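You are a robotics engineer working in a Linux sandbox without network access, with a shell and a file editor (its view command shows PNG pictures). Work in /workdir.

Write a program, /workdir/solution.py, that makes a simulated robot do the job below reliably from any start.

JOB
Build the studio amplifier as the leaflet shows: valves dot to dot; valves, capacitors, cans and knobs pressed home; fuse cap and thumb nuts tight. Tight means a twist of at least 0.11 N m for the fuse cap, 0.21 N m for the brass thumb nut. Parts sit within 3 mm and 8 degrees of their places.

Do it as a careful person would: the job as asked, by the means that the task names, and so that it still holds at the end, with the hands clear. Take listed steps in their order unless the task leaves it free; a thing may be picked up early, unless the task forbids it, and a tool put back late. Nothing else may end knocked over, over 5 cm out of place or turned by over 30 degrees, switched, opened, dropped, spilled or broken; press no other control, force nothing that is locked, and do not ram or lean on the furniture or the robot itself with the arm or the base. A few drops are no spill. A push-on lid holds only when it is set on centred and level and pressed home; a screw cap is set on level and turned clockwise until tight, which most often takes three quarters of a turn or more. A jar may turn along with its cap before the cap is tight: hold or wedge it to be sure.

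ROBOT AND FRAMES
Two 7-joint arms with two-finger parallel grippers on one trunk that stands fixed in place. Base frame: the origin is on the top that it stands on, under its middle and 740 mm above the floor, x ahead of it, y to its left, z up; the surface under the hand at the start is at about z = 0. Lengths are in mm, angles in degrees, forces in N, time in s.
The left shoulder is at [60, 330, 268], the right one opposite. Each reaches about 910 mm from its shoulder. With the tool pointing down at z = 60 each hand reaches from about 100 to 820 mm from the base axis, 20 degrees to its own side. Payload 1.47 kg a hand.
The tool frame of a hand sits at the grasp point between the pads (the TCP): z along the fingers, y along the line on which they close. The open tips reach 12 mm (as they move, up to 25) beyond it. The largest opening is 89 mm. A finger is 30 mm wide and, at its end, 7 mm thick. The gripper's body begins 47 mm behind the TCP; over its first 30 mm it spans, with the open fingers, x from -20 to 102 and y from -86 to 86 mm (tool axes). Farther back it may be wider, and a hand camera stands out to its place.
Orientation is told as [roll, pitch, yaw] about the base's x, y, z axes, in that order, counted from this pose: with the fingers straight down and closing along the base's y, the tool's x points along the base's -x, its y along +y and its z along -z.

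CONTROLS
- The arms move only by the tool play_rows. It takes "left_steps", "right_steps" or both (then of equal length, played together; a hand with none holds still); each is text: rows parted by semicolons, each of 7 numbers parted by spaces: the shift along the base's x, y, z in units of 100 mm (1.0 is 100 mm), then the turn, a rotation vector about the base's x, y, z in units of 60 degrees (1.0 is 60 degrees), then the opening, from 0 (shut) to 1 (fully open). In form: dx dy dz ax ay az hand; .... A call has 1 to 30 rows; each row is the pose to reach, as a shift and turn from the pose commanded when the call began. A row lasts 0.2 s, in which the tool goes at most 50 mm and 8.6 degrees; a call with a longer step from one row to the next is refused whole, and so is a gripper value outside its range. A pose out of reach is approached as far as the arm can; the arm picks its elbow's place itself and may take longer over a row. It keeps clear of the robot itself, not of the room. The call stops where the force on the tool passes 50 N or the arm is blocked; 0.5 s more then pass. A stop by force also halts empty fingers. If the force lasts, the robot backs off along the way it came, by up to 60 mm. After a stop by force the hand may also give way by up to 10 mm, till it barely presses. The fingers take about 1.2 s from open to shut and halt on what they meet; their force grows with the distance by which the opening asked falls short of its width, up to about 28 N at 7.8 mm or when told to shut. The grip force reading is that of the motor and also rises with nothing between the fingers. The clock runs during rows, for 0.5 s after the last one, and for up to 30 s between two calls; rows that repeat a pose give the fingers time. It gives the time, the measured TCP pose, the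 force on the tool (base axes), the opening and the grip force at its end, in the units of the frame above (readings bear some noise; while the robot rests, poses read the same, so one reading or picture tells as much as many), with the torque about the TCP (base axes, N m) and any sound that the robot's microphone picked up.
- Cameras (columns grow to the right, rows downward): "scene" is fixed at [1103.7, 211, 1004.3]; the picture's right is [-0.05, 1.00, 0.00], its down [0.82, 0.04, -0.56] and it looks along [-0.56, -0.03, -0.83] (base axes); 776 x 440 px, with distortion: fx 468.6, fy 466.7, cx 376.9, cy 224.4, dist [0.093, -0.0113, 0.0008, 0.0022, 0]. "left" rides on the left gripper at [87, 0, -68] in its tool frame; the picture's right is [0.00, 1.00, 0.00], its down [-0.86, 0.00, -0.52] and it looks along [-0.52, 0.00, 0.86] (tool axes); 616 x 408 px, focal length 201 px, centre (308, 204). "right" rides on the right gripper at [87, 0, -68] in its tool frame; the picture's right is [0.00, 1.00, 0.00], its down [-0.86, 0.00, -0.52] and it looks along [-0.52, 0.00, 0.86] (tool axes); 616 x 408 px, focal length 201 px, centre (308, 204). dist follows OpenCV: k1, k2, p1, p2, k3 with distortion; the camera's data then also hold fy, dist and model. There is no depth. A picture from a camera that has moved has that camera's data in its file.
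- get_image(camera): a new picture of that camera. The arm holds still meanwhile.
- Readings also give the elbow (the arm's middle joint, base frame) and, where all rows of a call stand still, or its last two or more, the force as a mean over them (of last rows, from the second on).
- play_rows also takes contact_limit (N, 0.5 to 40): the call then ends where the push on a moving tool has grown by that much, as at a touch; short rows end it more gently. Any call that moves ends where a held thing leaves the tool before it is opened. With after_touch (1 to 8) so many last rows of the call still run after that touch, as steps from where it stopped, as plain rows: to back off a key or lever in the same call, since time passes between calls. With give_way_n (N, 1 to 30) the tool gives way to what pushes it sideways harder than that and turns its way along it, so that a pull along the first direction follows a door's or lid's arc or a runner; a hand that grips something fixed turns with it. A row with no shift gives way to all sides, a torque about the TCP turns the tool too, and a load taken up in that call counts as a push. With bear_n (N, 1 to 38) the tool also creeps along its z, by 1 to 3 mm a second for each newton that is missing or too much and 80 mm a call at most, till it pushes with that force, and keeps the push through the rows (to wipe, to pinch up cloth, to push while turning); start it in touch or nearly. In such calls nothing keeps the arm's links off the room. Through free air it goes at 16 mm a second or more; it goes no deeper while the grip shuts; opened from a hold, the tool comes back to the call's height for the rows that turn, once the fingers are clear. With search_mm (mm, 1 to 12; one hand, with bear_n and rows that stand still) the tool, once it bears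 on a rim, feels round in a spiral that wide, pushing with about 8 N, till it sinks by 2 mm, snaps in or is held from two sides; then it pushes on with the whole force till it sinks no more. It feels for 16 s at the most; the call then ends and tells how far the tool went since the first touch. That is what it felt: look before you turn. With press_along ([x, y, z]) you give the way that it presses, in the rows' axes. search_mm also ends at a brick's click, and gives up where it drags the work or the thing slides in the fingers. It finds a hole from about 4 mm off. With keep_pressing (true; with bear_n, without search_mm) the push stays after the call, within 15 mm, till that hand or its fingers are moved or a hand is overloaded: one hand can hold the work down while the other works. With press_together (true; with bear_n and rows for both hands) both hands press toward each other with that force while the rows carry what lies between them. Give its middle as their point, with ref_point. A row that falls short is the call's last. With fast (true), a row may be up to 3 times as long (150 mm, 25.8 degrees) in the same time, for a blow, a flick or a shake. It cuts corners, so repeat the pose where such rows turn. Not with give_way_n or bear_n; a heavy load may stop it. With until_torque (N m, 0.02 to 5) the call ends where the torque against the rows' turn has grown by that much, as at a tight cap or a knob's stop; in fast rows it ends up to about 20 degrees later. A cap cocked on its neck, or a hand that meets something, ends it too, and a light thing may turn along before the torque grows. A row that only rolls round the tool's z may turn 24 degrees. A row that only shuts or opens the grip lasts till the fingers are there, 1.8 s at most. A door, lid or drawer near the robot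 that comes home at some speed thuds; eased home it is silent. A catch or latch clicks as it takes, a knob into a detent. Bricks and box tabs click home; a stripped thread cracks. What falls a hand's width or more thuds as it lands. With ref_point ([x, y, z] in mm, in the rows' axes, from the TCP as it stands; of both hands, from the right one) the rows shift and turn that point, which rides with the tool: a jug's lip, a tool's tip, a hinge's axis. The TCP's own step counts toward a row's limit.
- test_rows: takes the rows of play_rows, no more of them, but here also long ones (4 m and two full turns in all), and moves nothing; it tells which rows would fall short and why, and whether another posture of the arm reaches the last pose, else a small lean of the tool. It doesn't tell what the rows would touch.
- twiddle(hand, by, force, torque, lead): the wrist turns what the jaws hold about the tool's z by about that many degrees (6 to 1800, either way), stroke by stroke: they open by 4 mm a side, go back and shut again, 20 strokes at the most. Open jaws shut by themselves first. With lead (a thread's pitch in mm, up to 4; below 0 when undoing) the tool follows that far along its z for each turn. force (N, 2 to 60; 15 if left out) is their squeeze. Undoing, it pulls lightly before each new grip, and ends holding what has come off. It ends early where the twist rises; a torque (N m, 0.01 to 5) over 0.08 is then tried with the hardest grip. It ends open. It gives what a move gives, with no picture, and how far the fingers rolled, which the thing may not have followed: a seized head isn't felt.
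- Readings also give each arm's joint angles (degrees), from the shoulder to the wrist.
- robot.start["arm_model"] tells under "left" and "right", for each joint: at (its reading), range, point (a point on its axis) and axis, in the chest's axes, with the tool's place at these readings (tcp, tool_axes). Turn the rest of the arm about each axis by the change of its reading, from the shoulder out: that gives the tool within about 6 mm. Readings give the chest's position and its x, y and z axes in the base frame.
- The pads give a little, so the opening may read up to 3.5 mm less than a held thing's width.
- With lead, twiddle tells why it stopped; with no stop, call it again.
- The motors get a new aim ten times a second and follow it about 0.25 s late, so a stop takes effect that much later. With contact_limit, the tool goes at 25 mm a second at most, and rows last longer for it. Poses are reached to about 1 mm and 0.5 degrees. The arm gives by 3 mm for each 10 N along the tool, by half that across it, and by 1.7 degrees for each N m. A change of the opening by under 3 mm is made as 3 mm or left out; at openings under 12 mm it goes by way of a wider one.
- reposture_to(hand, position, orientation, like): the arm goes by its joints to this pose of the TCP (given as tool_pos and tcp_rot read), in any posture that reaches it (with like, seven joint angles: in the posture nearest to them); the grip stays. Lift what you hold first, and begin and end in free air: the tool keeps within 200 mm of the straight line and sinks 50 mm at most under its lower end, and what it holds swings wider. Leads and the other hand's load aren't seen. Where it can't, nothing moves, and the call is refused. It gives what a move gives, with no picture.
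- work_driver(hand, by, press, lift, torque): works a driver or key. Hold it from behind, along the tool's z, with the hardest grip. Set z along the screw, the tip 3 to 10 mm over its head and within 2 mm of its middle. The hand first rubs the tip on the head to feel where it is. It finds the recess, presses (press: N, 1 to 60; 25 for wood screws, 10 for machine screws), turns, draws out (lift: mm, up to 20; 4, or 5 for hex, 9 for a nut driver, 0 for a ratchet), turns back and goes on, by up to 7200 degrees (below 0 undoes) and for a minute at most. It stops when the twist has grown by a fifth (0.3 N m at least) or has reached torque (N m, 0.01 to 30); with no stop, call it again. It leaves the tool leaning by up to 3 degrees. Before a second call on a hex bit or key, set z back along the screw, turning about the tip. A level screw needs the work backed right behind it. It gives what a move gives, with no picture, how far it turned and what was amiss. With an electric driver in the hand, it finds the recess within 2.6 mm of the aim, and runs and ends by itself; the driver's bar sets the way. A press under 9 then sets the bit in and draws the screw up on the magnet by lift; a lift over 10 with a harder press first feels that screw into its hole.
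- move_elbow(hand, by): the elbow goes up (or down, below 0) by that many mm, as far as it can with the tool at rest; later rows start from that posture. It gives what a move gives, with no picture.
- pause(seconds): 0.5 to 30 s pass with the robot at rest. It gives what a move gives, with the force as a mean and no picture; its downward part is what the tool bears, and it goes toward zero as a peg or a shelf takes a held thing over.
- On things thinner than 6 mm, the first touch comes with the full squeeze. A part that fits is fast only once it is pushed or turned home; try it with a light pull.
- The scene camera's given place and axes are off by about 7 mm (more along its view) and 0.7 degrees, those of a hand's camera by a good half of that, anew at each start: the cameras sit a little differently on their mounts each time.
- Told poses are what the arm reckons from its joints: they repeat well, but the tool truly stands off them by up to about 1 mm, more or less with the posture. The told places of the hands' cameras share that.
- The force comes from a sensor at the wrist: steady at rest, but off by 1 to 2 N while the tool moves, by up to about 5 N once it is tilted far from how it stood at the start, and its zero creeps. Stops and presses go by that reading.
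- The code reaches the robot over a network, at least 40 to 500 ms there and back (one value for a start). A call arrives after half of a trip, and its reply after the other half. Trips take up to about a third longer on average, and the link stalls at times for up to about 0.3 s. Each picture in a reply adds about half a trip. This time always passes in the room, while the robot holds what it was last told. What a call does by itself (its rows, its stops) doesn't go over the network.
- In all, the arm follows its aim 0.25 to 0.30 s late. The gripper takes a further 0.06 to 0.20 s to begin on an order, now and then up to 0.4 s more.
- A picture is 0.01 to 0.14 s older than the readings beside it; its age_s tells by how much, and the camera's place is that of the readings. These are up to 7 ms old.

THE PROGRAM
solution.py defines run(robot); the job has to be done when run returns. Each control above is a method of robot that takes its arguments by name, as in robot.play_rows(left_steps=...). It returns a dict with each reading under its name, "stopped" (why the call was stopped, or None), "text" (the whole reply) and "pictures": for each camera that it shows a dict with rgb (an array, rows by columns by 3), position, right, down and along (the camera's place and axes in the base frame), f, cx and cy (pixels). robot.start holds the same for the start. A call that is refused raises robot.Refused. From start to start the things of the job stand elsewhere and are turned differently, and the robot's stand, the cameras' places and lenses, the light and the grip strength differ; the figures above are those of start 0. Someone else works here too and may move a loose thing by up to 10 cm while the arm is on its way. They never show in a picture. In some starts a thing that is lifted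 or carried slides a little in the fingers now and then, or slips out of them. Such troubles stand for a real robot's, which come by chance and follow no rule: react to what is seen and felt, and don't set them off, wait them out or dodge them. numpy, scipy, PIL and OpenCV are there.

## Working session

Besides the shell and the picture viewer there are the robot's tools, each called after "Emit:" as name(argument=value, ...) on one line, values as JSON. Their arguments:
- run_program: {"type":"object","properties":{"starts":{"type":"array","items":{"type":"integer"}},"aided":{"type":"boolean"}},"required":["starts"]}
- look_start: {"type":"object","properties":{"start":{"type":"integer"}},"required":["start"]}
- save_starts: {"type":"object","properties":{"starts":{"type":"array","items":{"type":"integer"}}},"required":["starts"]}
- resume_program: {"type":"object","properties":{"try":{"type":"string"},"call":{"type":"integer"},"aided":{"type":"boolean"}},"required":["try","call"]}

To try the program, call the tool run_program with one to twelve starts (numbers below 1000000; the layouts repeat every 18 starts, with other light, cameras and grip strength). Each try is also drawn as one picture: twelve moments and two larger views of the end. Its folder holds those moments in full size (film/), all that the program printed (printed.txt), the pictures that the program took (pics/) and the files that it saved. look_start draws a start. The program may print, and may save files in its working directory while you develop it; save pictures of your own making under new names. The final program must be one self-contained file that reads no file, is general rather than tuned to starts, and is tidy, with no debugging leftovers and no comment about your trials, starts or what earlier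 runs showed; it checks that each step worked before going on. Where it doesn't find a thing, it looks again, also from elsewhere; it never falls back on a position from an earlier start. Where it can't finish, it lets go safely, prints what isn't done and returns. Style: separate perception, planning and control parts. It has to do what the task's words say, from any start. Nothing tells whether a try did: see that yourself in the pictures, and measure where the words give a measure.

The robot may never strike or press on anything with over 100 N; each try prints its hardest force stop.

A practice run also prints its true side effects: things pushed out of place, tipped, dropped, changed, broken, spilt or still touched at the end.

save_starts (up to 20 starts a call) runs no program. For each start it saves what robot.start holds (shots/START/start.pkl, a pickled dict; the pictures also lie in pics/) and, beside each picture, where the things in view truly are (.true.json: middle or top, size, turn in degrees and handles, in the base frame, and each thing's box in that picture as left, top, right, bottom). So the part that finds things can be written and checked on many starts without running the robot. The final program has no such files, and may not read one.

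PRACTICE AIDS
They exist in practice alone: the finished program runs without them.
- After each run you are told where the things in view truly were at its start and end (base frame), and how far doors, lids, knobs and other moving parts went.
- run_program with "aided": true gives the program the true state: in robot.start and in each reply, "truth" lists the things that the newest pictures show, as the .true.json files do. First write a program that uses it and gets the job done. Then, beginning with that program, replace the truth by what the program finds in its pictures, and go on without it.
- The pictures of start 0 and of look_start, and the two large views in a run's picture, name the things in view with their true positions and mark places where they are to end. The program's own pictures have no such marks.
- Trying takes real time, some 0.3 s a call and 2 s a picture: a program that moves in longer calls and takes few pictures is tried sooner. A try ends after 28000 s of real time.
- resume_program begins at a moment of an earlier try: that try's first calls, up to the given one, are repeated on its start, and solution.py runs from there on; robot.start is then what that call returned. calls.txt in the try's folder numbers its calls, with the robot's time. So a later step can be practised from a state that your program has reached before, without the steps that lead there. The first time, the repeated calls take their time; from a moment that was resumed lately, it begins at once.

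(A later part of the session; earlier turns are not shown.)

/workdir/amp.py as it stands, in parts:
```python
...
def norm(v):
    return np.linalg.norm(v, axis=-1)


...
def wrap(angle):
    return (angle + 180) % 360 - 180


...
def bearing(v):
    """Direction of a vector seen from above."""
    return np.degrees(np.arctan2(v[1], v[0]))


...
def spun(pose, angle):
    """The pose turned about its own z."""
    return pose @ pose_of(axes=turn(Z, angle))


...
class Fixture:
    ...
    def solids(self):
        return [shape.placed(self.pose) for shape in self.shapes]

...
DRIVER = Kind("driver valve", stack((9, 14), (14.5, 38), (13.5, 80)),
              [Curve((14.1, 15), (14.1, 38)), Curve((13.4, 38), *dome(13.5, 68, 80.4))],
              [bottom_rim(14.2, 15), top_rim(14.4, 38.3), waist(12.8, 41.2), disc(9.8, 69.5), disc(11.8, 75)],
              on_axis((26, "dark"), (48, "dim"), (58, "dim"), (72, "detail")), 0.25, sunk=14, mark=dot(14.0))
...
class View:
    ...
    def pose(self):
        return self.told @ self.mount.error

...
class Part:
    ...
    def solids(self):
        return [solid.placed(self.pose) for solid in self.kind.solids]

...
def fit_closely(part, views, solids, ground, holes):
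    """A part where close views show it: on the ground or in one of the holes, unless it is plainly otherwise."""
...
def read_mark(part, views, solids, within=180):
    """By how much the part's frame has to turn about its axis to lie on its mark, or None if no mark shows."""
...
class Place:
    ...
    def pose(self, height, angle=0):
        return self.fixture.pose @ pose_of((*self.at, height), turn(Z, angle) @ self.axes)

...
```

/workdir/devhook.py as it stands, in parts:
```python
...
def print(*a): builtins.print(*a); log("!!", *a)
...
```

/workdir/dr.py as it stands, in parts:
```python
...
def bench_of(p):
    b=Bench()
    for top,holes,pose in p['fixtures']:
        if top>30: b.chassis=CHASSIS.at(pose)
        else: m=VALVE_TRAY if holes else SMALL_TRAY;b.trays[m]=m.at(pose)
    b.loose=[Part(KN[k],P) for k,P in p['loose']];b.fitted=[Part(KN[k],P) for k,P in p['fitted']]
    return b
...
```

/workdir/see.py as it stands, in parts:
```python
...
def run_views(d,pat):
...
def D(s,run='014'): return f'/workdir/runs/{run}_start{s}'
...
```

```bash
cd /workdir; md5sum solution.py final_017.py amp.py; diff final_017.py amp.py; ls; nproc
```

```text
a6f9d220c21e48e47da954b384fa3f2d  solution.py
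a6f9d220c21e48e47da954b384fa3f2d  final_017.py
d3984d4275fe632c972d3040cad72044  amp.py
212a213
> RESTING_ELBOW = np.array([80.0, 54.0])               # how far ahead of its shoulder and outward of it, seen from above
1317c1318,1319
<         """How far the hand's camera and the wrist stay from the shoulders' uprights, beyond what the robot insists on."""
---
>         """How far the hand's camera and the wrist stay from the shoulders' uprights and from the other arm's resting
>         elbow, beyond what the robot insists on."""
1318a1321
>         elbow = other + RESTING_ELBOW * (1, np.sign(other[1]))
1320c1323,1324
<         return np.min([norm(camera - own) - 165, norm(wrist - own) - 165, norm(camera - other) - 175, norm(wrist - other) - 192], axis=0)
---
>         return np.min([norm(camera - own) - 165, norm(wrist - own) - 165,
>                        norm(camera - other) - 175, norm(wrist - other) - 192, norm(wrist - elbow) - 195], axis=0)
1878a1883
> OPEN_SPACE = 450 * X         # where the robot is least in its own way
1966c1971
<         """Plays the poses as rows, in as many calls as it takes; returns the last reply."""
---
>         """Plays the poses as rows, in as many calls as it takes while the arm follows them; returns the last reply."""
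1985c1990
<             if reply["stopped"] or not poses:
---
>             if reply["stopped"] or not poses or self.off(origin) > 25:
1989,1990c1994,1996
<         if self.play(glide(self.pose, goal, stride, 8))["stopped"]:
<             raise Setback("the hand was stopped on its way")
---
>         stopped = self.play(glide(self.pose, goal, stride, 8))["stopped"]
>         if stopped:
>             raise Setback(f"the hand was stopped on its way ({stopped})")
2048c2054
<         """Runs quickly through the legs of a planned path, resting at its corners."""
---
>         """Runs quickly through the legs of a planned path, resting at its corners, as far as the robot lets the arm."""
2050,2051c2056,2059
<         if rows and self.play(rows, opening, fast=True)["stopped"]:
<             raise Setback("the hand was stopped on its way")
---
>         if rows:
>             reply = self.play(rows, opening, fast=True)
>             if reply["stopped"] and "arm near" not in reply["text"]:
>                 raise Setback(f"the hand was stopped on its way ({reply['stopped']})")
2066a2075,2092
>     def rise(self, solids):
>         """Goes up, edging toward the open where the robot is in its own way; tells whether it got there."""
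>         outward = np.sign(SHOULDERS[self.side][1]) * Y
>         for _ in range(4):
>             start = shifted(self.pose, 40 * outward * (self.pose[:3, 3] @ outward < -100))
>             legs = self.path_to(lifted(self.linkage, plumb(start), RESTING_HEIGHT), solids)
>             if legs is None:
>                 self.touch(lifted(self.linkage, start, RESTING_HEIGHT), 8, stride=5)
>             else:
>                 self.sweep(legs)
>             if self.pose[2, 3] > RESTING_HEIGHT - 80:
>                 return True
>             aside = shifted(self.pose, 45 * unit((OPEN_SPACE - self.pose[:3, 3]) * (1, 1, 0)))
>             if hand_clearance(glide(self.pose, aside, 15, 8), self.opening, solids, self.cargo).min() < 3:
>                 break
>             self.touch(aside, 8, stride=5)
>         return False
> 
2069,2077c2095,2096
<         outward = np.sign(SHOULDERS[self.side][1]) * Y
<         start = shifted(self.pose, 40 * outward * (self.pose[:3, 3] @ outward < -100))
<         top, high = (lifted(self.linkage, plumb(pose), RESTING_HEIGHT) for pose in (start, goal))
<         legs = self.path_to(top, solids)
<         if legs is None:
<             self.touch(lifted(self.linkage, start, RESTING_HEIGHT), 8, stride=5)
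<         else:
<             self.sweep(legs)
<         if self.pose[2, 3] > RESTING_HEIGHT - 80 and not self.reposture(high) and self.reposture(rest_pose(self.side)):
---
>         high = lifted(self.linkage, plumb(goal), RESTING_HEIGHT)
>         if self.rise(solids) and not self.reposture(high) and self.reposture(rest_pose(self.side)):
2299c2318
<             if angle is not None and (abs(angle) > 7 or not load.oriented):
---
>             if angle is not None and (abs(angle) > (7 if load.kind.keyed else 11) or not load.oriented):
2598c2617
<             hand.roll(centre, -error, 2, until_torque=0.25)
---
>             hand.roll(centre, np.copysign(2, error) - error, 2, until_torque=0.25)
amp.py
amp16.py
ba.py
c14.py
cam.py
det.py
detall.sh
devhook.py
devlib.py
dr.py
dt.py
dt0.pkl
dt1.pkl
dt2.py
dv.py
e.py
e1.py
ed.py
ev_held.py
ex.py
exp.py
exp_013.py
fc.py
fh.py
fh.txt
final_017.py
fix004.pkl
geo.py
guard.py
hl.sh
lab.py
labels.pkl
lay.py
lf.py
lg.sh
log.txt
m0.txt
m1.txt
mk.sh
mock.py
mock2.py
mock3.py
mock4.py
mock5.py
mont.py
nf.py
o0.txt
o1.txt
o2.txt
pics
pl.py
plan18.py
prof.py
runs
see.py
shots
solution.py
src
src_009
src_010
src_012
src_013
src_014
src_015
src_015b
src_015pre
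src_016
src_017
st.py
st2.py
st3.py
st4.py
st5.py
start0
sv.py
t.py
t2.py
t2_.py
tab.py
tr.py
trr.py
two.sh
v
var.py
2
```

```bash
cd /workdir; export OMP_NUM_THREADS=1 OPENBLAS_NUM_THREADS=1; (timeout 500 python3 mock.py 0 1 2 3 4 5 6 7 8 > m0.txt 2>&1 &) ; (timeout 500 python3 mock.py 9 10 11 12 13 14 15 16 17 > m1.txt 2>&1 &); cat see.py | head -60; cat src/90_job.py
```

```text
from dr import *
def run_views(d,pat):
    M=mounts(d) or {}
    for f in sorted(glob.glob(d+'/p[0-9]*.pkl'))[::-1]:
        s={'l':'left','r':'right'}[os.path.basename(f).split('_')[1]]
        if s not in M: p=pickle.load(open(f,'rb'));M[s]=Mount(p['error'],p['white'])
        if len(M)==2: break
    if isinstance(pat,str): names=[os.path.basename(f) for f in sorted(glob.glob(f'{d}/p{pat}*.pkl'))]
    else: names=[os.path.basename(glob.glob(f'{d}/p{n:03d}_*')[0]) for n in pat]
    return [one(d,n,M) for n in names]
def D(s,run='014'): return f'/workdir/runs/{run}_start{s}'
def best(V,P,n=3):
    P=np.array(P,float);V=[v for v in V if v.contains(v.project(P)[None])[0] and unplace(v.pose,P)[2]>0]
    return sorted(V,key=lambda v:norm(v.eye-P))[:n]
# ======================================================================================================================
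# The job
# ======================================================================================================================

STEPS = [*((KNOB, at) for at in SHAFTS),
         (FUSE, FUSE_HOLDER), (CAP, FUSE_HOLDER),
         *((CAPACITOR, at) for at in CAPACITOR_SOCKETS),
         *((DRIVER, at) for at in DRIVER_SOCKETS),
         *((CAN, at) for at in DRIVER_SOCKETS),
         (RECTIFIER, RECTIFIER_SOCKET), *((OUTPUT, at) for at in reversed(OUTPUT_SOCKETS)),
         (GUARD, (0, 0)),
         *((NUT, at) for at in POSTS)]
ATTEMPTS = 7


def persist(step, recover):
    """Does a step, recovering from setbacks and trying again; tells whether it was done."""
    for attempt in range(ATTEMPTS):
        try:
            if attempt:
                recover()
            step()
            return True
        except Setback as setback:
            print(f"Setback: {setback}.")
            if isinstance(setback, Impasse):
                break
    return False


def run(robot):
    bench = Bench()
    arms = Arms(robot, bench)
    scout = Scout(arms, bench)
    fitter = Fitter(arms, scout, bench)
    undone = list(STEPS)
    if persist(lambda: scout.survey(robot.start["pictures"]), lambda: None) and persist(scout.take_stock, lambda: None):
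        while undone and persist(lambda: fitter.fit(*undone[0]), fitter.recover):
            undone.pop(0)
    for hand in arms.hands.values():
        if hand.load:
            persist(fitter.recover, lambda: None)
        persist(lambda: arms.park(hand), hand.withdraw)
    print("Not done: " + ", ".join(kind.name for kind, _ in undone) + "." if undone else "The amplifier is built.")
```

```bash
cd /workdir; ls src; sed -n 1875,2130p amp.py
```

```text
10_geometry.py
20_robot_shape.py
30_kit.py
35_parts.py
40_views.py
50_finding.py
55_bench.py
60_planning.py
65_grasps.py
70_control.py
75_scout.py
80_fitter.py
90_job.py
    return [camera_on(place(part.pose, 8 * Z), distance, angle, elevation, 90 - elevation - 12)
            for distance, elevation, angle in product((135, 160), (0, 10), fanned(bearing(part.axis), 12, 1))]

# ======================================================================================================================
# Control: the hands
# ======================================================================================================================

TRAVEL_HEIGHT, RESTING_HEIGHT = 230.0, 400.0
OPEN_SPACE = 450 * X         # where the robot is least in its own way
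SIDE_GIVE = 0.2              # mm by which a hand is steered for each newton that pushes it sideways
SPLAY = 0.19                 # mm by which a hand moves away from its shoulder for each newton that it bears


class Setback(Exception):
    """A step did not go as planned; looking again and retrying may mend it."""


class Impasse(Setback):
    """A step did not go as planned, and retrying would only do harm."""


class Hand:
    """One arm with its gripper and camera. Rows are reckoned from the pose that was last measured."""

    def __init__(self, robot, side):
        self.robot, self.side = robot, side
        self.linkage = Linkage(robot.start["arm_model"][side], np.array(robot.start["chest position"]))
        self.mount = Mount()
        self.reading = robot.start
        self.order = min(1.0, self.opening / FULL_OPENING)
        self.load = None         # the part in the fingers, in the tool's frame
        self.taken = None        # the load as it was taken, or as it came to rest after it slid
        self.snapped = False     # whether the load has been heard to snap home
        self.idle_twist = 0.0    # what the wrist reads while the load hangs free

    def value(self, name):
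        return np.array(self.reading[f"{self.side}_{name}"], float)

    @property
    def pose(self):
        axes = Rotation.from_euler("xyz", self.value("tcp_rot"), degrees=True).as_matrix() @ FINGERS_DOWN
        return pose_of(self.value("tool_pos"), axes)

    @property
    def joints(self):
        return self.value("joint angles")

    @property
    def opening(self):
        return float(self.value("width"))

    @property
    def twist(self):
        """The torque on the tool about the vertical."""
        return self.value("wrist_torque")[2] - self.idle_twist

    @property
    def held(self):
        return replace(self.load, pose=self.pose @ self.load.pose)

    @property
    def foot_height(self):
        """The height of the load's foot, at its higher end if it is askew."""
        pose = self.held.pose
        return pose[2, 3] + abs(pose[2, 0]) * self.load.kind.solids[0].half[0]

    @property
    def cargo(self):
        return self.load.solids if self.load else []

    @property
    def solids(self):
        """The room that the arm takes up."""
        points = self.linkage.forward(self.joints[None])[1][0]
        links = [Solid.rod(points[1], points[3], 60), Solid.rod(points[3], points[5], 55)]
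        return links + [solid.placed(self.pose) for solid in HAND_SOLIDS + finger_solids(self.opening) + self.cargo]

    @property
    def resting(self):
        return self.off(rest_pose(self.side)) < 20

    def holds(self, load):
        return 0.6 * load.span < self.opening < load.span + 3.5

    def off(self, goal):
        return pose_gap(self.pose, goal)

    def call(self, control, **arguments):
        try:
            reply = getattr(self.robot, control)(**arguments)
        except self.robot.Refused as refusal:
            raise Setback(f"the robot refused a move: {refusal}") from None
        self.reading = {**self.reading, **reply}
        return reply

    def play(self, poses, opening=None, **options):
        """Plays the poses as rows, in as many calls as it takes while the arm follows them; returns the last reply."""
        if opening is not None:
            self.order = float(np.clip(opening / FULL_OPENING, 0, 1))
        origin, poses = self.pose, list(poses)
        while True:
            rows = []
            for pose in poses[:30]:
                twist = rotation_vector(pose[:3, :3] @ origin[:3, :3].T)
                if norm(twist) > 152:
                    break
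                rows.append([*(pose[:3, 3] - origin[:3, 3]) / 100, *twist / 60, self.order])
            text = ";".join(" ".join(f"{number:.5f}" for number in row) for row in rows)
            reply = self.call("play_rows", **{f"{self.side}_steps": text}, **options)
            self.snapped |= "heard: snap" in reply["text"]
            if self.load and "left the tool" in reply["text"]:
                self.grip(0)
            if self.load and not self.holds(self.load):
                raise Setback(f"the {self.load.kind.name} slipped out of the fingers")
            origin, poses = poses[len(rows) - 1], poses[len(rows):]
            if reply["stopped"] or not poses or self.off(origin) > 25:
                return reply

    def line(self, goal, stride=30):
        stopped = self.play(glide(self.pose, goal, stride, 8))["stopped"]
        if stopped:
            raise Setback(f"the hand was stopped on its way ({stopped})")

    def settle(self, goal, within=0.3):
        for _ in range(2):
            if self.off(goal) > within:
                self.line(goal)

    def touch(self, goal, force, stride=3):
        """Moves toward a pose till something pushes back with this force; tells whether something did."""
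        return bool(self.play(glide(self.pose, goal, stride, 8), contact_limit=force)["stopped"])

    def tare(self):
        self.idle_twist = self.value("wrist_torque")[2]

    def search(self, force, reach):
        """Bears down and feels round for a way in; tells whether there was one."""
        return bool(self.play([self.pose] * 3, bear_n=force, press_along=[0, 0, -1], search_mm=reach)["stopped"])

    def nestle(self, force):
        """Bears down, giving way to whatever guides the load."""
        self.play([self.pose] * 8, bear_n=force, press_along=[0, 0, -1], give_way_n=2)

    def push(self, force, axes):
        """Bears straight down with this force, steering so that the arm's own give puts no side load on the work."""
        felt, outward = self.value("contact_force"), unit((self.pose[:3, 3] - SHOULDERS[self.side]) * (1, 1, 0))
        aside = SIDE_GIVE * felt * (1, 1, 0) - SPLAY * (force - felt[2]) * outward
        self.play([pose_of(self.pose[:3, 3] + aside, axes)] * 4, bear_n=force, press_along=[0, 0, -1])

    def roll(self, centre, angle, step=20, **options):
        """Turns about the vertical through a point; tells whether something stopped it."""
        tool = self.pose
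        if angle_between(tool[:3, 2], -Z) > 1.5 or norm((tool[:3, 3] - centre)[:2]) > 4:
            step = min(step, 8)
        angles = np.linspace(0, angle, int(np.ceil(abs(angle) / step)) + 1)[1:]
        return len(angles) > 0 and bool(self.play([swung(tool, turn(Z, a), centre) for a in angles], **options)["stopped"])

    def withdraw(self, distance=STANDOFF):
        self.line(backed(self.pose, distance), 20)

    def grip(self, opening):
        self.play([self.pose], opening)

    def take(self, load):
        """Shuts the fingers on a part, given in the tool's frame; tells whether they have it."""
        self.grip(0)
        if self.holds(load):
            self.load, self.taken, self.snapped = load, load.pose, False
        return self.load is not None

    def reorient(self, angle):
        """Takes note that the load is turned by this much about its axis from what was thought."""
        self.load.pose, self.taken, self.load.oriented = spun(self.load.pose, angle), spun(self.taken, angle), True

    def release(self, slack=9):
        self.load = None
        self.grip(self.opening + slack)

    def sweep(self, legs, opening=None):
        """Runs quickly through the legs of a planned path, resting at its corners, as far as the robot lets the arm."""
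        rows = [pose for leg in legs for pose in [*leg[1:-1:2], leg[-1], leg[-1]]]
        if rows:
            reply = self.play(rows, opening, fast=True)
            if reply["stopped"] and "arm near" not in reply["text"]:
                raise Setback(f"the hand was stopped on its way ({reply['stopped']})")

    def reposture(self, goal):
        """Goes to a pose in free air in the posture with the elbow up; tells whether the arm found a way."""
        orientation = Rotation.from_matrix(goal[:3, :3] @ FINGERS_DOWN).as_euler("xyz", degrees=True)
        try:
            self.call("reposture_to", hand=self.side, position=goal[:3, 3].tolist(), orientation=orientation.tolist(),
                      like=self.linkage.posture_for([goal])[0][0].tolist())
        except Setback:
            return False
        return True

    def path_to(self, goal, solids, opening=None, lowest=0.0):
        width = max(self.opening, opening or 0)
        return plan_path(self.linkage, self.joints, self.pose, goal, width, solids, self.cargo, lowest)

    def rise(self, solids):
        """Goes up, edging toward the open where the robot is in its own way; tells whether it got there."""
        outward = np.sign(SHOULDERS[self.side][1]) * Y
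        for _ in range(4):
            start = shifted(self.pose, 40 * outward * (self.pose[:3, 3] @ outward < -100))
            legs = self.path_to(lifted(self.linkage, plumb(start), RESTING_HEIGHT), solids)
            if legs is None:
                self.touch(lifted(self.linkage, start, RESTING_HEIGHT), 8, stride=5)
            else:
                self.sweep(legs)
            if self.pose[2, 3] > RESTING_HEIGHT - 80:
                return True
            aside = shifted(self.pose, 45 * unit((OPEN_SPACE - self.pose[:3, 3]) * (1, 1, 0)))
            if hand_clearance(glide(self.pose, aside, 15, 8), self.opening, solids, self.cargo).min() < 3:
                break
            self.touch(aside, 8, stride=5)
        return False

    def unwind(self, goal, solids):
        """Goes up, and by its joints to a pose high over a goal."""
        high = lifted(self.linkage, plumb(goal), RESTING_HEIGHT)
        if self.rise(solids) and not self.reposture(high) and self.reposture(rest_pose(self.side)):
            self.reposture(high)

    def travel(self, goal, solids, opening, lowest):
        """Goes round or over the solids to a pose in free air, changing the arm's posture on the way if need be."""
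        for again in (False, True):
            legs = self.path_to(goal, solids, opening, lowest)
            if again or legs is None or abs(self.joints[2]) > 35 or self.joints[5] < 0:
                self.unwind(goal, solids)
                legs = self.path_to(goal, solids, opening, lowest)
            if legs is None:
                raise Setback("there is no clear way for the hand")
            self.sweep(legs, opening)
            if self.off(goal) < 8 and (again or abs(self.joints[2]) < 65):
                return
        raise Setback("the arm falls short")

    def view(self, picture=None):
        picture = picture or self.call("get_image", camera=self.side)["pictures"][self.side]
        blind = [solid.placed(self.pose) for solid in finger_solids(self.opening) + HAND_SOLIDS[:2]]
        return View(picture, self.mount, blind)


class Arms:
    """The two hands, kept clear of the things on the bench and of each other."""

    def __init__(self, robot, bench):
        self.hands, self.bench = {side: Hand(robot, side) for side in SHOULDERS}, bench

    def other(self, hand):
        return next(other for other in self.hands.values() if other is not hand)

    def obstacles(self, hand):
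        return self.bench.obstacles() + self.other(hand).solids
```

```bash
cd /workdir; grep -n "def read_key" -A45 amp.py | head -120; grep -n "def " src/75_scout.py; grep -n "driver\|dot\|key" runs/018_start134/log.txt | head -40
```

```text
2351:    def read_key(self, hand):
2352-        """Shows the held part to the other hand's camera, side after side, till it is known which way round it is."""
2353-        arms, other = self.arms, self.arms.other(hand)
2354-
2355-        def can_be_faced(tool):
2356-            poses = facing_poses(replace(hand.load, pose=tool @ hand.load.pose))
2357-            return first_free(other.linkage, poses, FULL_OPENING, self.bench.obstacles()) is not None
2358-
2359-        for roll in (0, 100, -100):
2360-            tools = list(filter(can_be_faced, showing_poses(hand.side, roll, self.bench.chassis.pose)))
2361-            tool = first_free(hand.linkage, tools, hand.opening, arms.obstacles(hand), load=hand.cargo)
2362-            if tool is not None:
2363-                arms.go(hand, tool)
2364-                view = arms.look(other, facing_poses(hand.held))
2365-                arms.park(other)
2366-                angle = read_mark(hand.held, [view], []) if view else None
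2367-                if angle is not None:
2368-                    return hand.reorient(angle)
2369-
2370-# ======================================================================================================================
2371-# Control: handling the parts
2372-# ======================================================================================================================
2373-
2374-TRIAL_FORCE, FULL_FORCE = 18, 37
2375-PECKS = [(0, 0, 0), (2.5, 0, 0), (-2.5, 0, 0), (0, 0, 7), (0, 0, -7),      # ahead, aside and turned
2376-         (1.2, 2.2, 0), (-1.2, -2.2, 0), (1.2, -2.2, 0), (-1.2, 2.2, 0)]
2377-
2378-
2379-class Fitter:
2380-    """Takes parts from where they are and puts them in their sockets."""
2381-
2382-    def __init__(self, arms, scout, bench):
2383-        self.arms, self.scout, self.bench = arms, scout, bench
2384-        self.source = None       # the part that was last picked up, as it lay before
2385-
2386-    def fit(self, kind, at):
2387-        """Puts a part of this kind in its socket, by way of a tray if it has to be taken anew."""
2388-        socket, handling = socket_for(kind, at, self.bench), HANDLING[kind]
2389-        for _ in range(8):
2390-            hand, spot = self.fetch(kind, socket)
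2391-            if spot is socket:
2392-                break
2393-            self.put_down(hand, spot)
2394-        else:
2395-            raise Setback(f"the {kind.name} cannot be taken so that it fits")
2396-        if kind.keyed and not hand.load.oriented:
11:    def __init__(self, arms, bench):
16:    def look_round(self, hand, centre, distance, spread=0 * X):
27:    def look_again(self):
39:    def survey(self, pictures):
56:    def locate_chassis(self, hand, guess, calibrate=False):
72:    def survey_tray(self, hand, model, guess, views):
77:        def beside_chassis(points):
86:    def take_stock(self, near=()):
103:    def search(self, views, centre, half_span):
111:    def examine(self, part):
131:    def confirm(self, part, view):
144:    def check_load(self, hand, view):
162:    def read_pointer(self, hand, knob):
167:    def finds_holder_empty(self, hand):
172:    def line_up(self, hand, spot, doubt, sidestep=0):
189:    def read_key(self, hand):
193:        def can_be_faced(tool):
60:FOUND driver valve 0.45 [ 308.9 -250.4   39.8] 
61:FOUND driver valve 0.42 [ 227.1 -240.1   46. ] 
414:STEP driver valve (-135, -68) cpu84
416:  pic p082_r_examinedrivervalve.pkl call326
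418:  pic p083_r_examinedrivervalve.pkl call328
421:  pic p084_r_examinedrivervalve.pkl call331
422:EXAMINE driver valve True 0.56 e[ 0.3  0.7 -0.2] yaw1.5 tilt0.0/0 [ 308.3 -250.3   -0.2   24.5    0. ] mark -20.6
423:GRASP driver valve right from tilt0 [ 308.3 -250.3   39.8] spin-250 pitch0 cost3.2 open43 socket
425:  pic p085_r_overdrivervalve.pkl call333
426:CONFIRM driver valve True 0.51 e[ 0.   0.4 -0.2] yaw1.5 tilt0.0/0 mark 0.2
432:  pic p086_r_highdrivervalve.pkl call339
433:LOAD driver valve True 0.46 slid0 e[ 0.1  0.4 -0.4] yaw1.4 tilt1.0/1 mark 0.2 in tool [ 1.  -0.3 65.4] [ -0.7   0.  -57. ]
436:  pic p087_r_hoverdrivervalve.pkl call341
437:LOAD driver valve True 0.48 slid0 e[-0.2  0.6  0.3] yaw1.0 tilt0.2/0 mark -0.6 in tool [ 0.9 -0.1 65.4] [ -0.6   0.1 -57. ]
449:STEP driver valve (-70, -68) cpu85
455:  pic p088_l_examinedrivervalve.pkl call357
457:  pic p089_l_examinedrivervalve.pkl call359
459:  pic p090_l_examinedrivervalve.pkl call361
460:EXAMINE driver valve True 0.61 e[ 0.5  0.2 -0. ] yaw0.8 tilt0.0/0 [ 226.5 -239.8    6.    45.8    0. ] mark 0.8
461:GRASP driver valve right from tilt0 [ 226.5 -239.8   46. ] spin-200 pitch10 cost6.3 open42 to tilt0 seat20.0 [ 311.  -167.1]
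470:STEP driver valve (-70, -68) cpu90
471:GRASP driver valve right from tilt0 [ 226.5 -239.8   46. ] spin-200 pitch10 cost6.3 open42 to tilt0 seat20.0 [ 311.  -167.1]
480:STEP driver valve (-70, -68) cpu91
481:GRASP driver valve right from tilt0 [ 226.5 -239.8   46. ] spin-200 pitch10 cost6.3 open42 to tilt0 seat20.0 [ 311.  -167.1]
490:STEP driver valve (-70, -68) cpu92
491:GRASP driver valve right from tilt0 [ 226.5 -239.8   46. ] spin-200 pitch10 cost6.3 open42 to tilt0 seat20.0 [ 311.  -167.1]
500:STEP driver valve (-70, -68) cpu93
501:GRASP driver valve right from tilt0 [ 226.5 -239.8   46. ] spin-200 pitch10 cost6.3 open42 to tilt0 seat20.0 [ 311.  -167.1]
510:STEP driver valve (-70, -68) cpu94
511:GRASP driver valve right from tilt0 [ 226.5 -239.8   46. ] spin-200 pitch10 cost6.3 open42 to tilt0 seat20.0 [ 311.  -167.1]
520:STEP driver valve (-70, -68) cpu95
521:GRASP driver valve right from tilt0 [ 226.5 -239.8   46. ] spin-200 pitch10 cost6.3 open42 to tilt0 seat20.0 [ 311.  -167.1]
576:!! Not done: driver valve, shield can, shield can, rectifier valve, output valve, output valve, valve guard, thumb nut, thumb nut.
```

```bash
cd /workdir; sed -n 84,190p src/75_scout.py; grep -n "def read_mark" -A45 amp.py
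```

```text
            self.first_places[part] = part.solids

    def take_stock(self, near=()):
        """Makes sure of the doubtful parts, and looks for the missing ones: wherever the bench has changed since the
        survey, then at the given places, then further out."""
        bench = self.bench
        for part in [part for part in bench.loose if part.doubtful]:
            self.examine(part)
        if bench.missing:
            views = self.look_again()
            for part in [part for part in bench.loose if part.change_in(views, bench.solids(without=part)) > 0.4]:
                part.doubt()
                self.examine(part)
            self.search(views, bench.chassis.pose[:3, 3], 600)
        middles = [bench.tray_of(kind).pose[:3, 3] for kind in bench.missing[:1]] + [bench.chassis.pose[:3, 3]]
        for centre in [*near, *middles, *(middle + 220 * out for middle in middles for out in spokes([0, 90, 180, 270]))]:
            if bench.missing:
                self.search(self.look_round(self.arms.use(nearest_side(centre)), np.r_[centre[:2], TRAY_TOP], 300), centre, 220)

    def search(self, views, centre, half_span):
        """Takes a closer look at whatever may be a missing part in these views."""
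        bench = self.bench
        for part in find_parts(3 * bench.missing, views, bench.solids(), centre, half_span, bench.ground) if views else []:
            if part.kind in bench.missing:
                bench.add(part)
                self.examine(part)

    def examine(self, part):
        """Looks at a loose part closely from three sides, and strikes it off if it is not there."""
        kind, solids = part.kind, self.bench.solids(without=part)
        point = place(part.pose, (30 if kind.marked_on("side") and part.upright else kind.height / 2) * Z)
        views = []
        for side in sorted(SHOULDERS, key=lambda side: side != nearest_side(self.bench.tray_of(kind).pose[:3, 3])):
            if len(views) < 2 and 200 < norm((SHOULDERS[side] - point)[:2]) < 950:
                hand, away = self.arms.use(side), bearing(point - SHOULDERS[side])
                shots = (self.arms.look(hand, close_ups(point, away + heading, solids), TALLEST_LOOSE) for heading in (-115, 0, 115))
                views += [view for view in shots if view]
        seen = fit_closely(part, views, solids, self.bench.ground, self.bench.holes) if views else part
        if seen.score < kind.shows:
            self.bench.loose.remove(part)
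            return False
        part.pose, part.score, part.examined = seen.pose, seen.score, True
        if views and part.upright and kind.marked_on("side", "top"):
            angle = read_mark(part, views, solids)
            part.pose, part.oriented = spun(part.pose, angle or 0), angle is not None
        return True

    def confirm(self, part, view):
        """Brings a loose part up to date from a view; False if the view does not show it there."""
        kind, solids = part.kind, self.bench.solids(without=part)
        seen = fit_part(part, [view], solids, 2.5 if part.upright else 1)
        if seen.score < kind.shows * (0.6 if part.examined else 1):
            return False
        if part.upright and kind.marked_on("side", "top"):
            angle = read_mark(seen, [view], solids, 40 if kind.keyed and part.oriented else 180)
            if angle is not None and (abs(angle) > 14 or not part.oriented):
                seen.pose, part.oriented = spun(seen.pose, angle), True
        part.pose = seen.pose
        return True

    def check_load(self, hand, view):
        """Brings the held part up to date from a view of its own hand."""
        load, solids = hand.load, self.bench.solids()
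        pads = place(hand.pose, (fingertip(hand.opening) - 8) * Z)
        seen, slid = fit_held(Part(load.kind, hand.pose @ hand.taken), hand.pose, pads, view, solids)
        if seen.score < 0.6 * load.kind.shows:
            return False
        load.pose = inverse(hand.pose) @ seen.pose
        if slid:
            hand.taken = load.pose
        if load.kind.marked_on("side", "top") and seen.upright:
            angle = read_mark(seen, [view], solids, 25 if load.oriented else 180)
            if angle is not None and (abs(angle) > (7 if load.kind.keyed else 11) or not load.oriented):
                hand.reorient(angle)
            elif angle is not None and load.kind.keyed:
                load.pose = spun(load.pose, angle / 2)
        return True

    def read_pointer(self, hand, knob):
        """By how much a knob between a hand's open fingers is turned from the pose given for it."""
        view, solids = hand.view(), self.bench.solids()
        return read_mark(fit_part(knob, [view], solids, 2), [view], solids, 60) or 0

    def finds_holder_empty(self, hand):
        """Whether the fuse holder's mouth shows black to a hand over it."""
        view, mouth = hand.view(), place(self.bench.chassis.pose, [(*FUSE_HOLDER, height) for height in range(77, 88)])
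        return view.sees(mouth).all() and view.at(view.colours, mouth)[:, COLOURS.index("dim")].mean() > 0.85 * 255

    def line_up(self, hand, spot, doubt, sidestep=0):
        """Sees the held part and the fixture that is to take it, stepping aside to look past a large part.
        False if the fixture does not show where it was."""
        tool, fixture, views = hand.pose, spot.fixture, [hand.view()]
        self.check_load(hand, views[0])
        if spot.flat:
            return True
        views[0].blind += hand.held.solids
        if sidestep:
            views += filter(None, [self.arms.look(hand, [shifted(tool, way * sidestep * tool[:3, 1])]) for way in (1, -1)])
            self.arms.go(hand, tool)
        fit = fit_fixture(fixture, views, self.bench.solids(), doubt)
        found = fit.support > 0.35 and fit.count > 60
        if found:
            fixture.pose = fit.pose
        return found

    def read_key(self, hand):
        """Shows the held part to the other hand's camera, side after side, till it is known which way round it is."""
1169:def read_mark(part, views, solids, within=180):
1170-    """By how much the part's frame has to turn about its axis to lie on its mark, or None if no mark shows."""
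1171-    contrasts, weights = zip(*(mark_contrast(part, view, solids) for view in views))
1172-    plainness = np.sum(np.multiply(contrasts, weights), axis=0) / (np.sum(weights, axis=0) + 0.15)
1173-    best = int(np.argmax(plainness * (np.abs(wrap(np.arange(360))) <= within)))
1174-    if plainness[best] < part.kind.mark.least_contrast:
1175-        return None
1176-    hump = best + np.arange(-15, 16)
1177-    return wrap(np.average(hump, weights=np.maximum(plainness[hump % 360] - 0.6 * plainness[best], 0)))
1178-
1179-# ======================================================================================================================
1180-# Perception: what is known of the bench
1181-# ======================================================================================================================
1182-
1183-class Bench:
1184-    """The chassis, the trays and the parts where they were last seen."""
1185-
1186-    def __init__(self):
1187-        self.chassis = None
1188-        self.trays = {}          # by their models
1189-        self.loose = []
1190-        self.fitted = []         # in the chassis' frame
1191-
1192-    @property
1193-    def fixtures(self):
1194-        return [self.chassis, *self.trays.values()] if self.chassis else []
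1195-
1196-    @property
1197-    def assembly(self):
1198-        return [Part(part.kind, self.chassis.pose @ part.pose) for part in self.fitted]
1199-
1200-    @property
1201-    def holes(self):
1202-        return [place(tray.pose, (*hole, TRAY_TOP)) for tray in self.trays.values() for hole in tray.holes]
1203-
1204-    def solids(self, without=None):
1205-        things = [*self.fixtures, *self.assembly, *(part for part in self.loose if part is not without)]
1206-        return [BENCH, *MAST, *COLUMNS, *(solid for thing in things for solid in thing.solids)]
1207-
1208-    def obstacles(self, without=None):
1209-        """The solids, and the room that the hands keep out of: all that is low till both trays have been surveyed,
1210-        and then the strip behind the work where the leaflet leans."""
1211-        if len(self.trays) < len(STOCK):
1212-            return [*self.solids(), Solid.box((-200, -900, 0), (1200, 900, 195))]
1213-        valves, small = self.trays[VALVE_TRAY], self.trays[SMALL_TRAY]
1214-        along = small.pose[:3, 3] - valves.pose[:3, 3]
```

```bash
cd /workdir; export OMP_NUM_THREADS=1 OPENBLAS_NUM_THREADS=1; cat dr.py | head -70; grep -n "EXAMINE driver\|examinedriver" runs/018_start141/log.txt; cat two.sh
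```

```text
from dv import *
import os
KN={k.name:k for k in HANDLING}
def one(d,name,M):
    p=pickle.load(open(f'{d}/{name}','rb'));T=pose_of(*p['tool'])
    v=View(p,M[p['side']],[s.placed(T) for s in finger_solids(p['width'])+HAND_SOLIDS[:2]]);v.p=p;v.name=name;v.tool=T;v.side=p['side'];return v
def mounts(d):
    M={}
    for f in sorted(glob.glob(d+'/p[0-9]*again*.pkl')):
        s={'l':'left','r':'right'}[os.path.basename(f).split('_')[1]]
        if s not in M: p=pickle.load(open(f,'rb'));M[s]=Mount(p['error'],p['white'])
    return M
def bench_of(p):
    b=Bench()
    for top,holes,pose in p['fixtures']:
        if top>30: b.chassis=CHASSIS.at(pose)
        else: m=VALVE_TRAY if holes else SMALL_TRAY;b.trays[m]=m.at(pose)
    b.loose=[Part(KN[k],P) for k,P in p['loose']];b.fitted=[Part(KN[k],P) for k,P in p['fitted']]
    return b
def sets():
    for f in sorted(glob.glob('/workdir/runs/013_*/again*.pkl')):
        yield os.path.dirname(f),pickle.load(open(f,'rb')),f[-6:-4]
def again_views(d,A,M):
    V=[]
    for a,b in A['pairs']:
        v=one(d,a,M);v.earlier=one(d,b,M);V.append(v)
    return V
def drops():
    for d in sorted(glob.glob('/workdir/runs/013_*')):
        if os.path.exists(d+'/drops.pkl'):
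            M=mounts(d)
            for i,r in enumerate(pickle.load(open(d+'/drops.pkl','rb'))):
                r.update(d=d,id=f'{d[-2:]}.{i}',M=M,K=KN[r['kind']]);yield r
def closeups(r): return [one(r['d'],n,r['M']) for n in r['views']]
LAB=pickle.load(open('/workdir/labels.pkl','rb')) if os.path.exists('/workdir/labels.pkl') else {}
def links(d):
    st=pickle.load(open(d+'/start.pkl','rb'))
    return {s:Linkage(st['arm_model'][s],np.array(st['chest position'])) for s in SHOULDERS}
def free_socket(K,b):
    for k,at in STEPS:
        if k is K and not any(q.kind is K and norm(q.pose[:2,3]-at)<5 for q in b.fitted): return socket_for(K,at,b)
def home_links(K,b,L):
    home=nearest_side(b.tray_of(K).pose[:3,3]);return {s:L[s] for s in sorted(L,key=lambda s:s!=home)}
def say(g,so):
    if not g: return 'NONE'
    return f"{g.side[0]} pitch{angle_between(g.grip[:3,2],-Z):.0f} cost{g.cost:.0f} "+('socket' if g.place is so else 'stand' if g.place.axes[2,2]>.5 else 'lie')
def say(g,so,K=None):
    if not g: return 'NONE'
    if not hasattr(g,'grip'): return f'SHOVE {g}'
    s=f"{g.side[0]} pitch{angle_between(g.grip[:3,2],-Z):.0f} open{g.opening:.0f} cost{g.cost:.0f} "
    return s+('socket' if g.place is so else f'tilt{angle_between(g.place.axes[:,2],Z):.0f} seat{g.place.seat:.0f} at{np.round(g.place.pose(0)[:2,3])}')+(' endwise' if abs(g.grip[2,1])>.7 else '')
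def plot(b,q,extra=(),half=110,size=300):
    c=q.middle;g=np.linspace(-half,half,size);P=np.stack(np.meshgrid(c[0]+g,c[1]-g),-1);P=np.dstack([P,np.zeros((size,size))])
    def height(S):
        h=np.zeros((size,size))
        for s in S:
            if norm(s.pose[:2,3]-c[:2])<half*1.5+norm(s.half): h=np.maximum(h,np.nan_to_num(1e5*(1-s.entry(np.r_[c[:2],1e5],P)),neginf=0))
        return h
    h=height(b.obstacles(without=q));im=np.dstack([255-np.clip(h*1.3,0,230)]*3).astype(np.uint8)
    im[height(q.solids)>0]=(255,80,80)
    for S,col in extra: m=height(S)>0;im[m]=im[m]//2+np.array(col)//2
    return np.ascontiguousarray(im)
425:  pic p080_l_examinedrivervalve.pkl call336
427:  pic p081_l_examinedrivervalve.pkl call338
429:  pic p082_l_examinedrivervalve.pkl call340
430:EXAMINE driver valve True 0.50 e[ 0.9 -1.2 -0. ] yaw1.6 tilt0.0/0 [ 226.9 -241.2    6.    46.6    0. ] mark 1.8
#!/bin/bash
export OMP_NUM_THREADS=1 OPENBLAS_NUM_THREADS=1
f=$1; shift
python3 $f 0 2 "$@" > o0.txt 2>&1 &
python3 $f 1 2 "$@" > o1.txt 2>&1; wait; cat o0.txt o1.txt | sort -k2,2 -s
```

```bash
cd /workdir; export OMP_NUM_THREADS=1 OPENBLAS_NUM_THREADS=1; cat > t3.py <<'E'
from see import *
for s,ids in ((134,[88,89,90]),(141,[80,81,82])):
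    V=run_views(D(s,'018'),ids)
    b=bench_of(V[0].p)
    q=min((p for p in b.loose if p.kind is DRIVER),key=lambda p:norm(p.pose[:2,3]-(226,-240)))
    S=b.solids(without=q)
    for use in ([0,1,2],[0,1],[1,2],[0,2]):
        W=[V[i] for i in use]
        seen=fit_closely(q,W,S,b.ground,b.holes)
        a=read_mark(seen,W,S)
        print(s,use,[round(bearing(v.eye-q.middle)) for v in W],round(seen.score,2),np.round(seen.middle,1),None if a is None else round(wrap(bearing(spun(seen.pose,a)[:3,0])),1))
E
python3 t3.py; cat m0.txt m1.txt | tail -30
```

```text
134 [0, 1, 2] [-8, 71, -66] 0.61 [ 226.5 -239.8   46. ] 45.8
134 [0, 1] [-8, 71] 0.59 [ 226.5 -239.8   46. ] 45.2
134 [1, 2] [71, -66] 0.6 [ 226.4 -239.7   46. ] 46.7
134 [0, 2] [-8, -66] 0.63 [ 226.7 -240.    46. ] 45.9
141 [0, 1, 2] [-8, 71, -65] 0.5 [ 226.9 -241.2   46. ] 46.6
141 [0, 1] [-8, 71] 0.49 [ 227.  -241.2   46. ] 46.6
141 [1, 2] [71, -65] 0.52 [ 226.9 -241.1   46. ] 46.3
141 [0, 2] [-8, -65] 0.51 [ 226.8 -241.3   46. ] 46.6
0 t1099 calls475 pics103 short0 [5, 5] [5, 5] knoR1 [70, 270] capR2 capR2 driR1 shiR1 recR1 outR1 outR1 valR1 [300, 300] [270, 270]
9 t1162 calls513 pics112 short0 [5, 5] [5, 5] knoR1 [60, 270] capR1 driR1 recR2 outR2 [290, 290] [260, 260]
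```

```bash
cd /workdir; python3 -m pyflakes amp.py 2>&1 | head; grep -n -i "trial\b\|\bruns\?\b\|debug\|todo\|open(\|pickle\|truth" amp.py | head -20; wc amp.py; sed -n 1,40p amp.py; sleep 150; cat m0.txt m1.txt
```

```text
python3.13: No module named pyflakes
359:        run = np.r_[0, np.cumsum(norm(np.diff(profile, axis=0)))]
360:        at = np.linspace(0, run[-1], int(run[-1] / 2.5) + 2)
361:        rings = np.stack([np.interp(at, run, column) for column in profile.T], axis=1)
2054:        """Runs quickly through the legs of a planned path, resting at its corners, as far as the robot lets the arm."""
2723:def run(robot):
  2736  16640 140976 amp.py
"""Builds the studio amplifier of the leaflet with two arms.

The file has five parts: geometry, the kit's dimensions, perception, planning and control, followed by the job itself.
Lengths are in mm and angles in degrees; a pose is a 4 x 4 matrix in the base frame unless something else is said.
"""
from contextlib import suppress
from copy import copy
from dataclasses import dataclass, field, replace
from functools import cached_property, lru_cache
from itertools import product

import cv2
import numpy as np
from scipy import ndimage
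from scipy.spatial import ConvexHull
from scipy.spatial.transform import Rotation

# ======================================================================================================================
# Geometry
# ======================================================================================================================

X, Y, Z = np.eye(3)
FINGERS_DOWN = np.diag([-1.0, 1.0, -1.0])


def norm(v):
    return np.linalg.norm(v, axis=-1)


def unit(v):
    v = np.asarray(v, float)
    return v / np.maximum(norm(v), 1e-9)[..., None]


def wrap(angle):
    return (angle + 180) % 360 - 180


def ramp(value, none, full):
    return np.clip((value - none) / (full - none), 0, 1)
0 t1099 calls475 pics103 short0 [5, 5] [5, 5] knoR1 [70, 270] capR2 capR2 driR1 shiR1 recR1 outR1 outR1 valR1 [300, 300] [270, 270]
1 t1127 calls489 pics106 short0 [5, 5] [5, 5] knoR1 [60, 270] capR2 shiR1 recR3 outR1 valR2 [300, 300] [270, 270]
2 t1041 calls462 pics97 short0 [5, 5] [5, 5] knoR1 [10, 270] capR2 capR1 driR1 shiR2 recR1 outR2 valR1 [300, 300] [280, 280]
3 t1168 calls501 pics112 short0 [5, 5] [5, 5] knoR1 knoR1 knoR1 [10, 270] capR2 capR2 driR1 driR2 shiR2 recR4 outR2 valR1 [300, 300] [280, 290]
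4 t1218 calls520 pics118 short4 [5, 5] [5, 5] knoR1 knoR1 knoR1 [10, 270] capR2 capR3 driR3 shiR1 shiR1 recR3 outR1 outR1 [300, 300] [270, 270]
5 t1156 calls498 pics112 short0 [5, 5] [5, 5] knoR1 [10, 270] capR1 [capacitor: Setback: there is no clear way for the hand.] capR5 shiR1 recR2 outR1 valR1 [300, 300] [290, 280]
6 t1122 calls497 pics103 short2 [5, 5] [5, 5] fusR1 [10, 270] capR1 driR1 driR3 shiR1 recR3 outR1 valR1 [300, 300] [300, 290]
7 t1181 calls517 pics111 short0 [5, 5] [5, 5] knoR1 [10, 270] capR3 driR3 driR2 shiR1 recR2 outR2 [300, 300] [300, 290]
8 t1133 calls492 pics108 short1 [5, 5] [5, 5] knoR1 knoR1 [60, 270] capR1 capR1 driR2 driR1 shiR2 recR1 outR1 [300, 300] [300, 280]
9 t1162 calls513 pics112 short0 [5, 5] [5, 5] knoR1 [60, 270] capR1 driR1 recR2 outR2 [290, 290] [260, 260]
10 t1112 calls490 pics106 short0 [5, 5] [5, 5] knoR1 [10, 270] capR3 capR3 driR1 shiR1 shiR1 recR3 outR1 [290, 290] [290, 280]
11 t1076 calls474 pics102 short0 [5, 5] [5, 5] knoR1 [10, 270] capR3 driR3 driR1 shiR1 recR1 valR1 [300, 300] [270, 270]
12 t1200 calls514 pics114 short0 [5, 5] [5, 5] knoR1 knoR1 [60, 270] capR1 driR3 driR1 shiR2 recR3 outR2 outR1 valR1 [300, 300] [270, 270]
13 t1275 calls550 pics123 short1 [5, 5] [5, 5] knoR1 knoR1 knoR1 [10, 270] capR2 capR3 driR1 driR2 shiR1 recR1 outR1 [290, 290] [270, 270]
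14 t1054 calls478 pics97 short0 [5, 5] [5, 5] knoR1 [10, 270] capR1 capR1 shiR1 shiR1 recR1 outR1 valR1 [290, 290] [270, 280] thuR1
15 t1099 calls481 pics102 short0 [5, 5] [5, 5] [10, 270] capR1 capR1 driR3 driR2 shiR1 recR3 outR2 [300, 300] [280, 290]
16 t1157 calls507 pics109 short0 [5, 5] [5, 5] knoR2 fusR1 [80, 230] capR2 driR1 shiR1 shiR1 recR2 outR1 outR1 [300, 300] [270, 270] thuR1
17 t1178 calls506 pics112 short0 [5, 5] [5, 5] knoR1 [60, 270] capR3 capR3 driR4 driR1 shiR1 shiR1 recR1 outR2 [300, 300] [290, 280]
```

```bash
cd /workdir; cp -r src src_019; cp amp.py solution.py; cp amp.py final_019.py; md5sum solution.py; python3 -c "import solution"
```

```text
d3984d4275fe632c972d3040cad72044  solution.py
```

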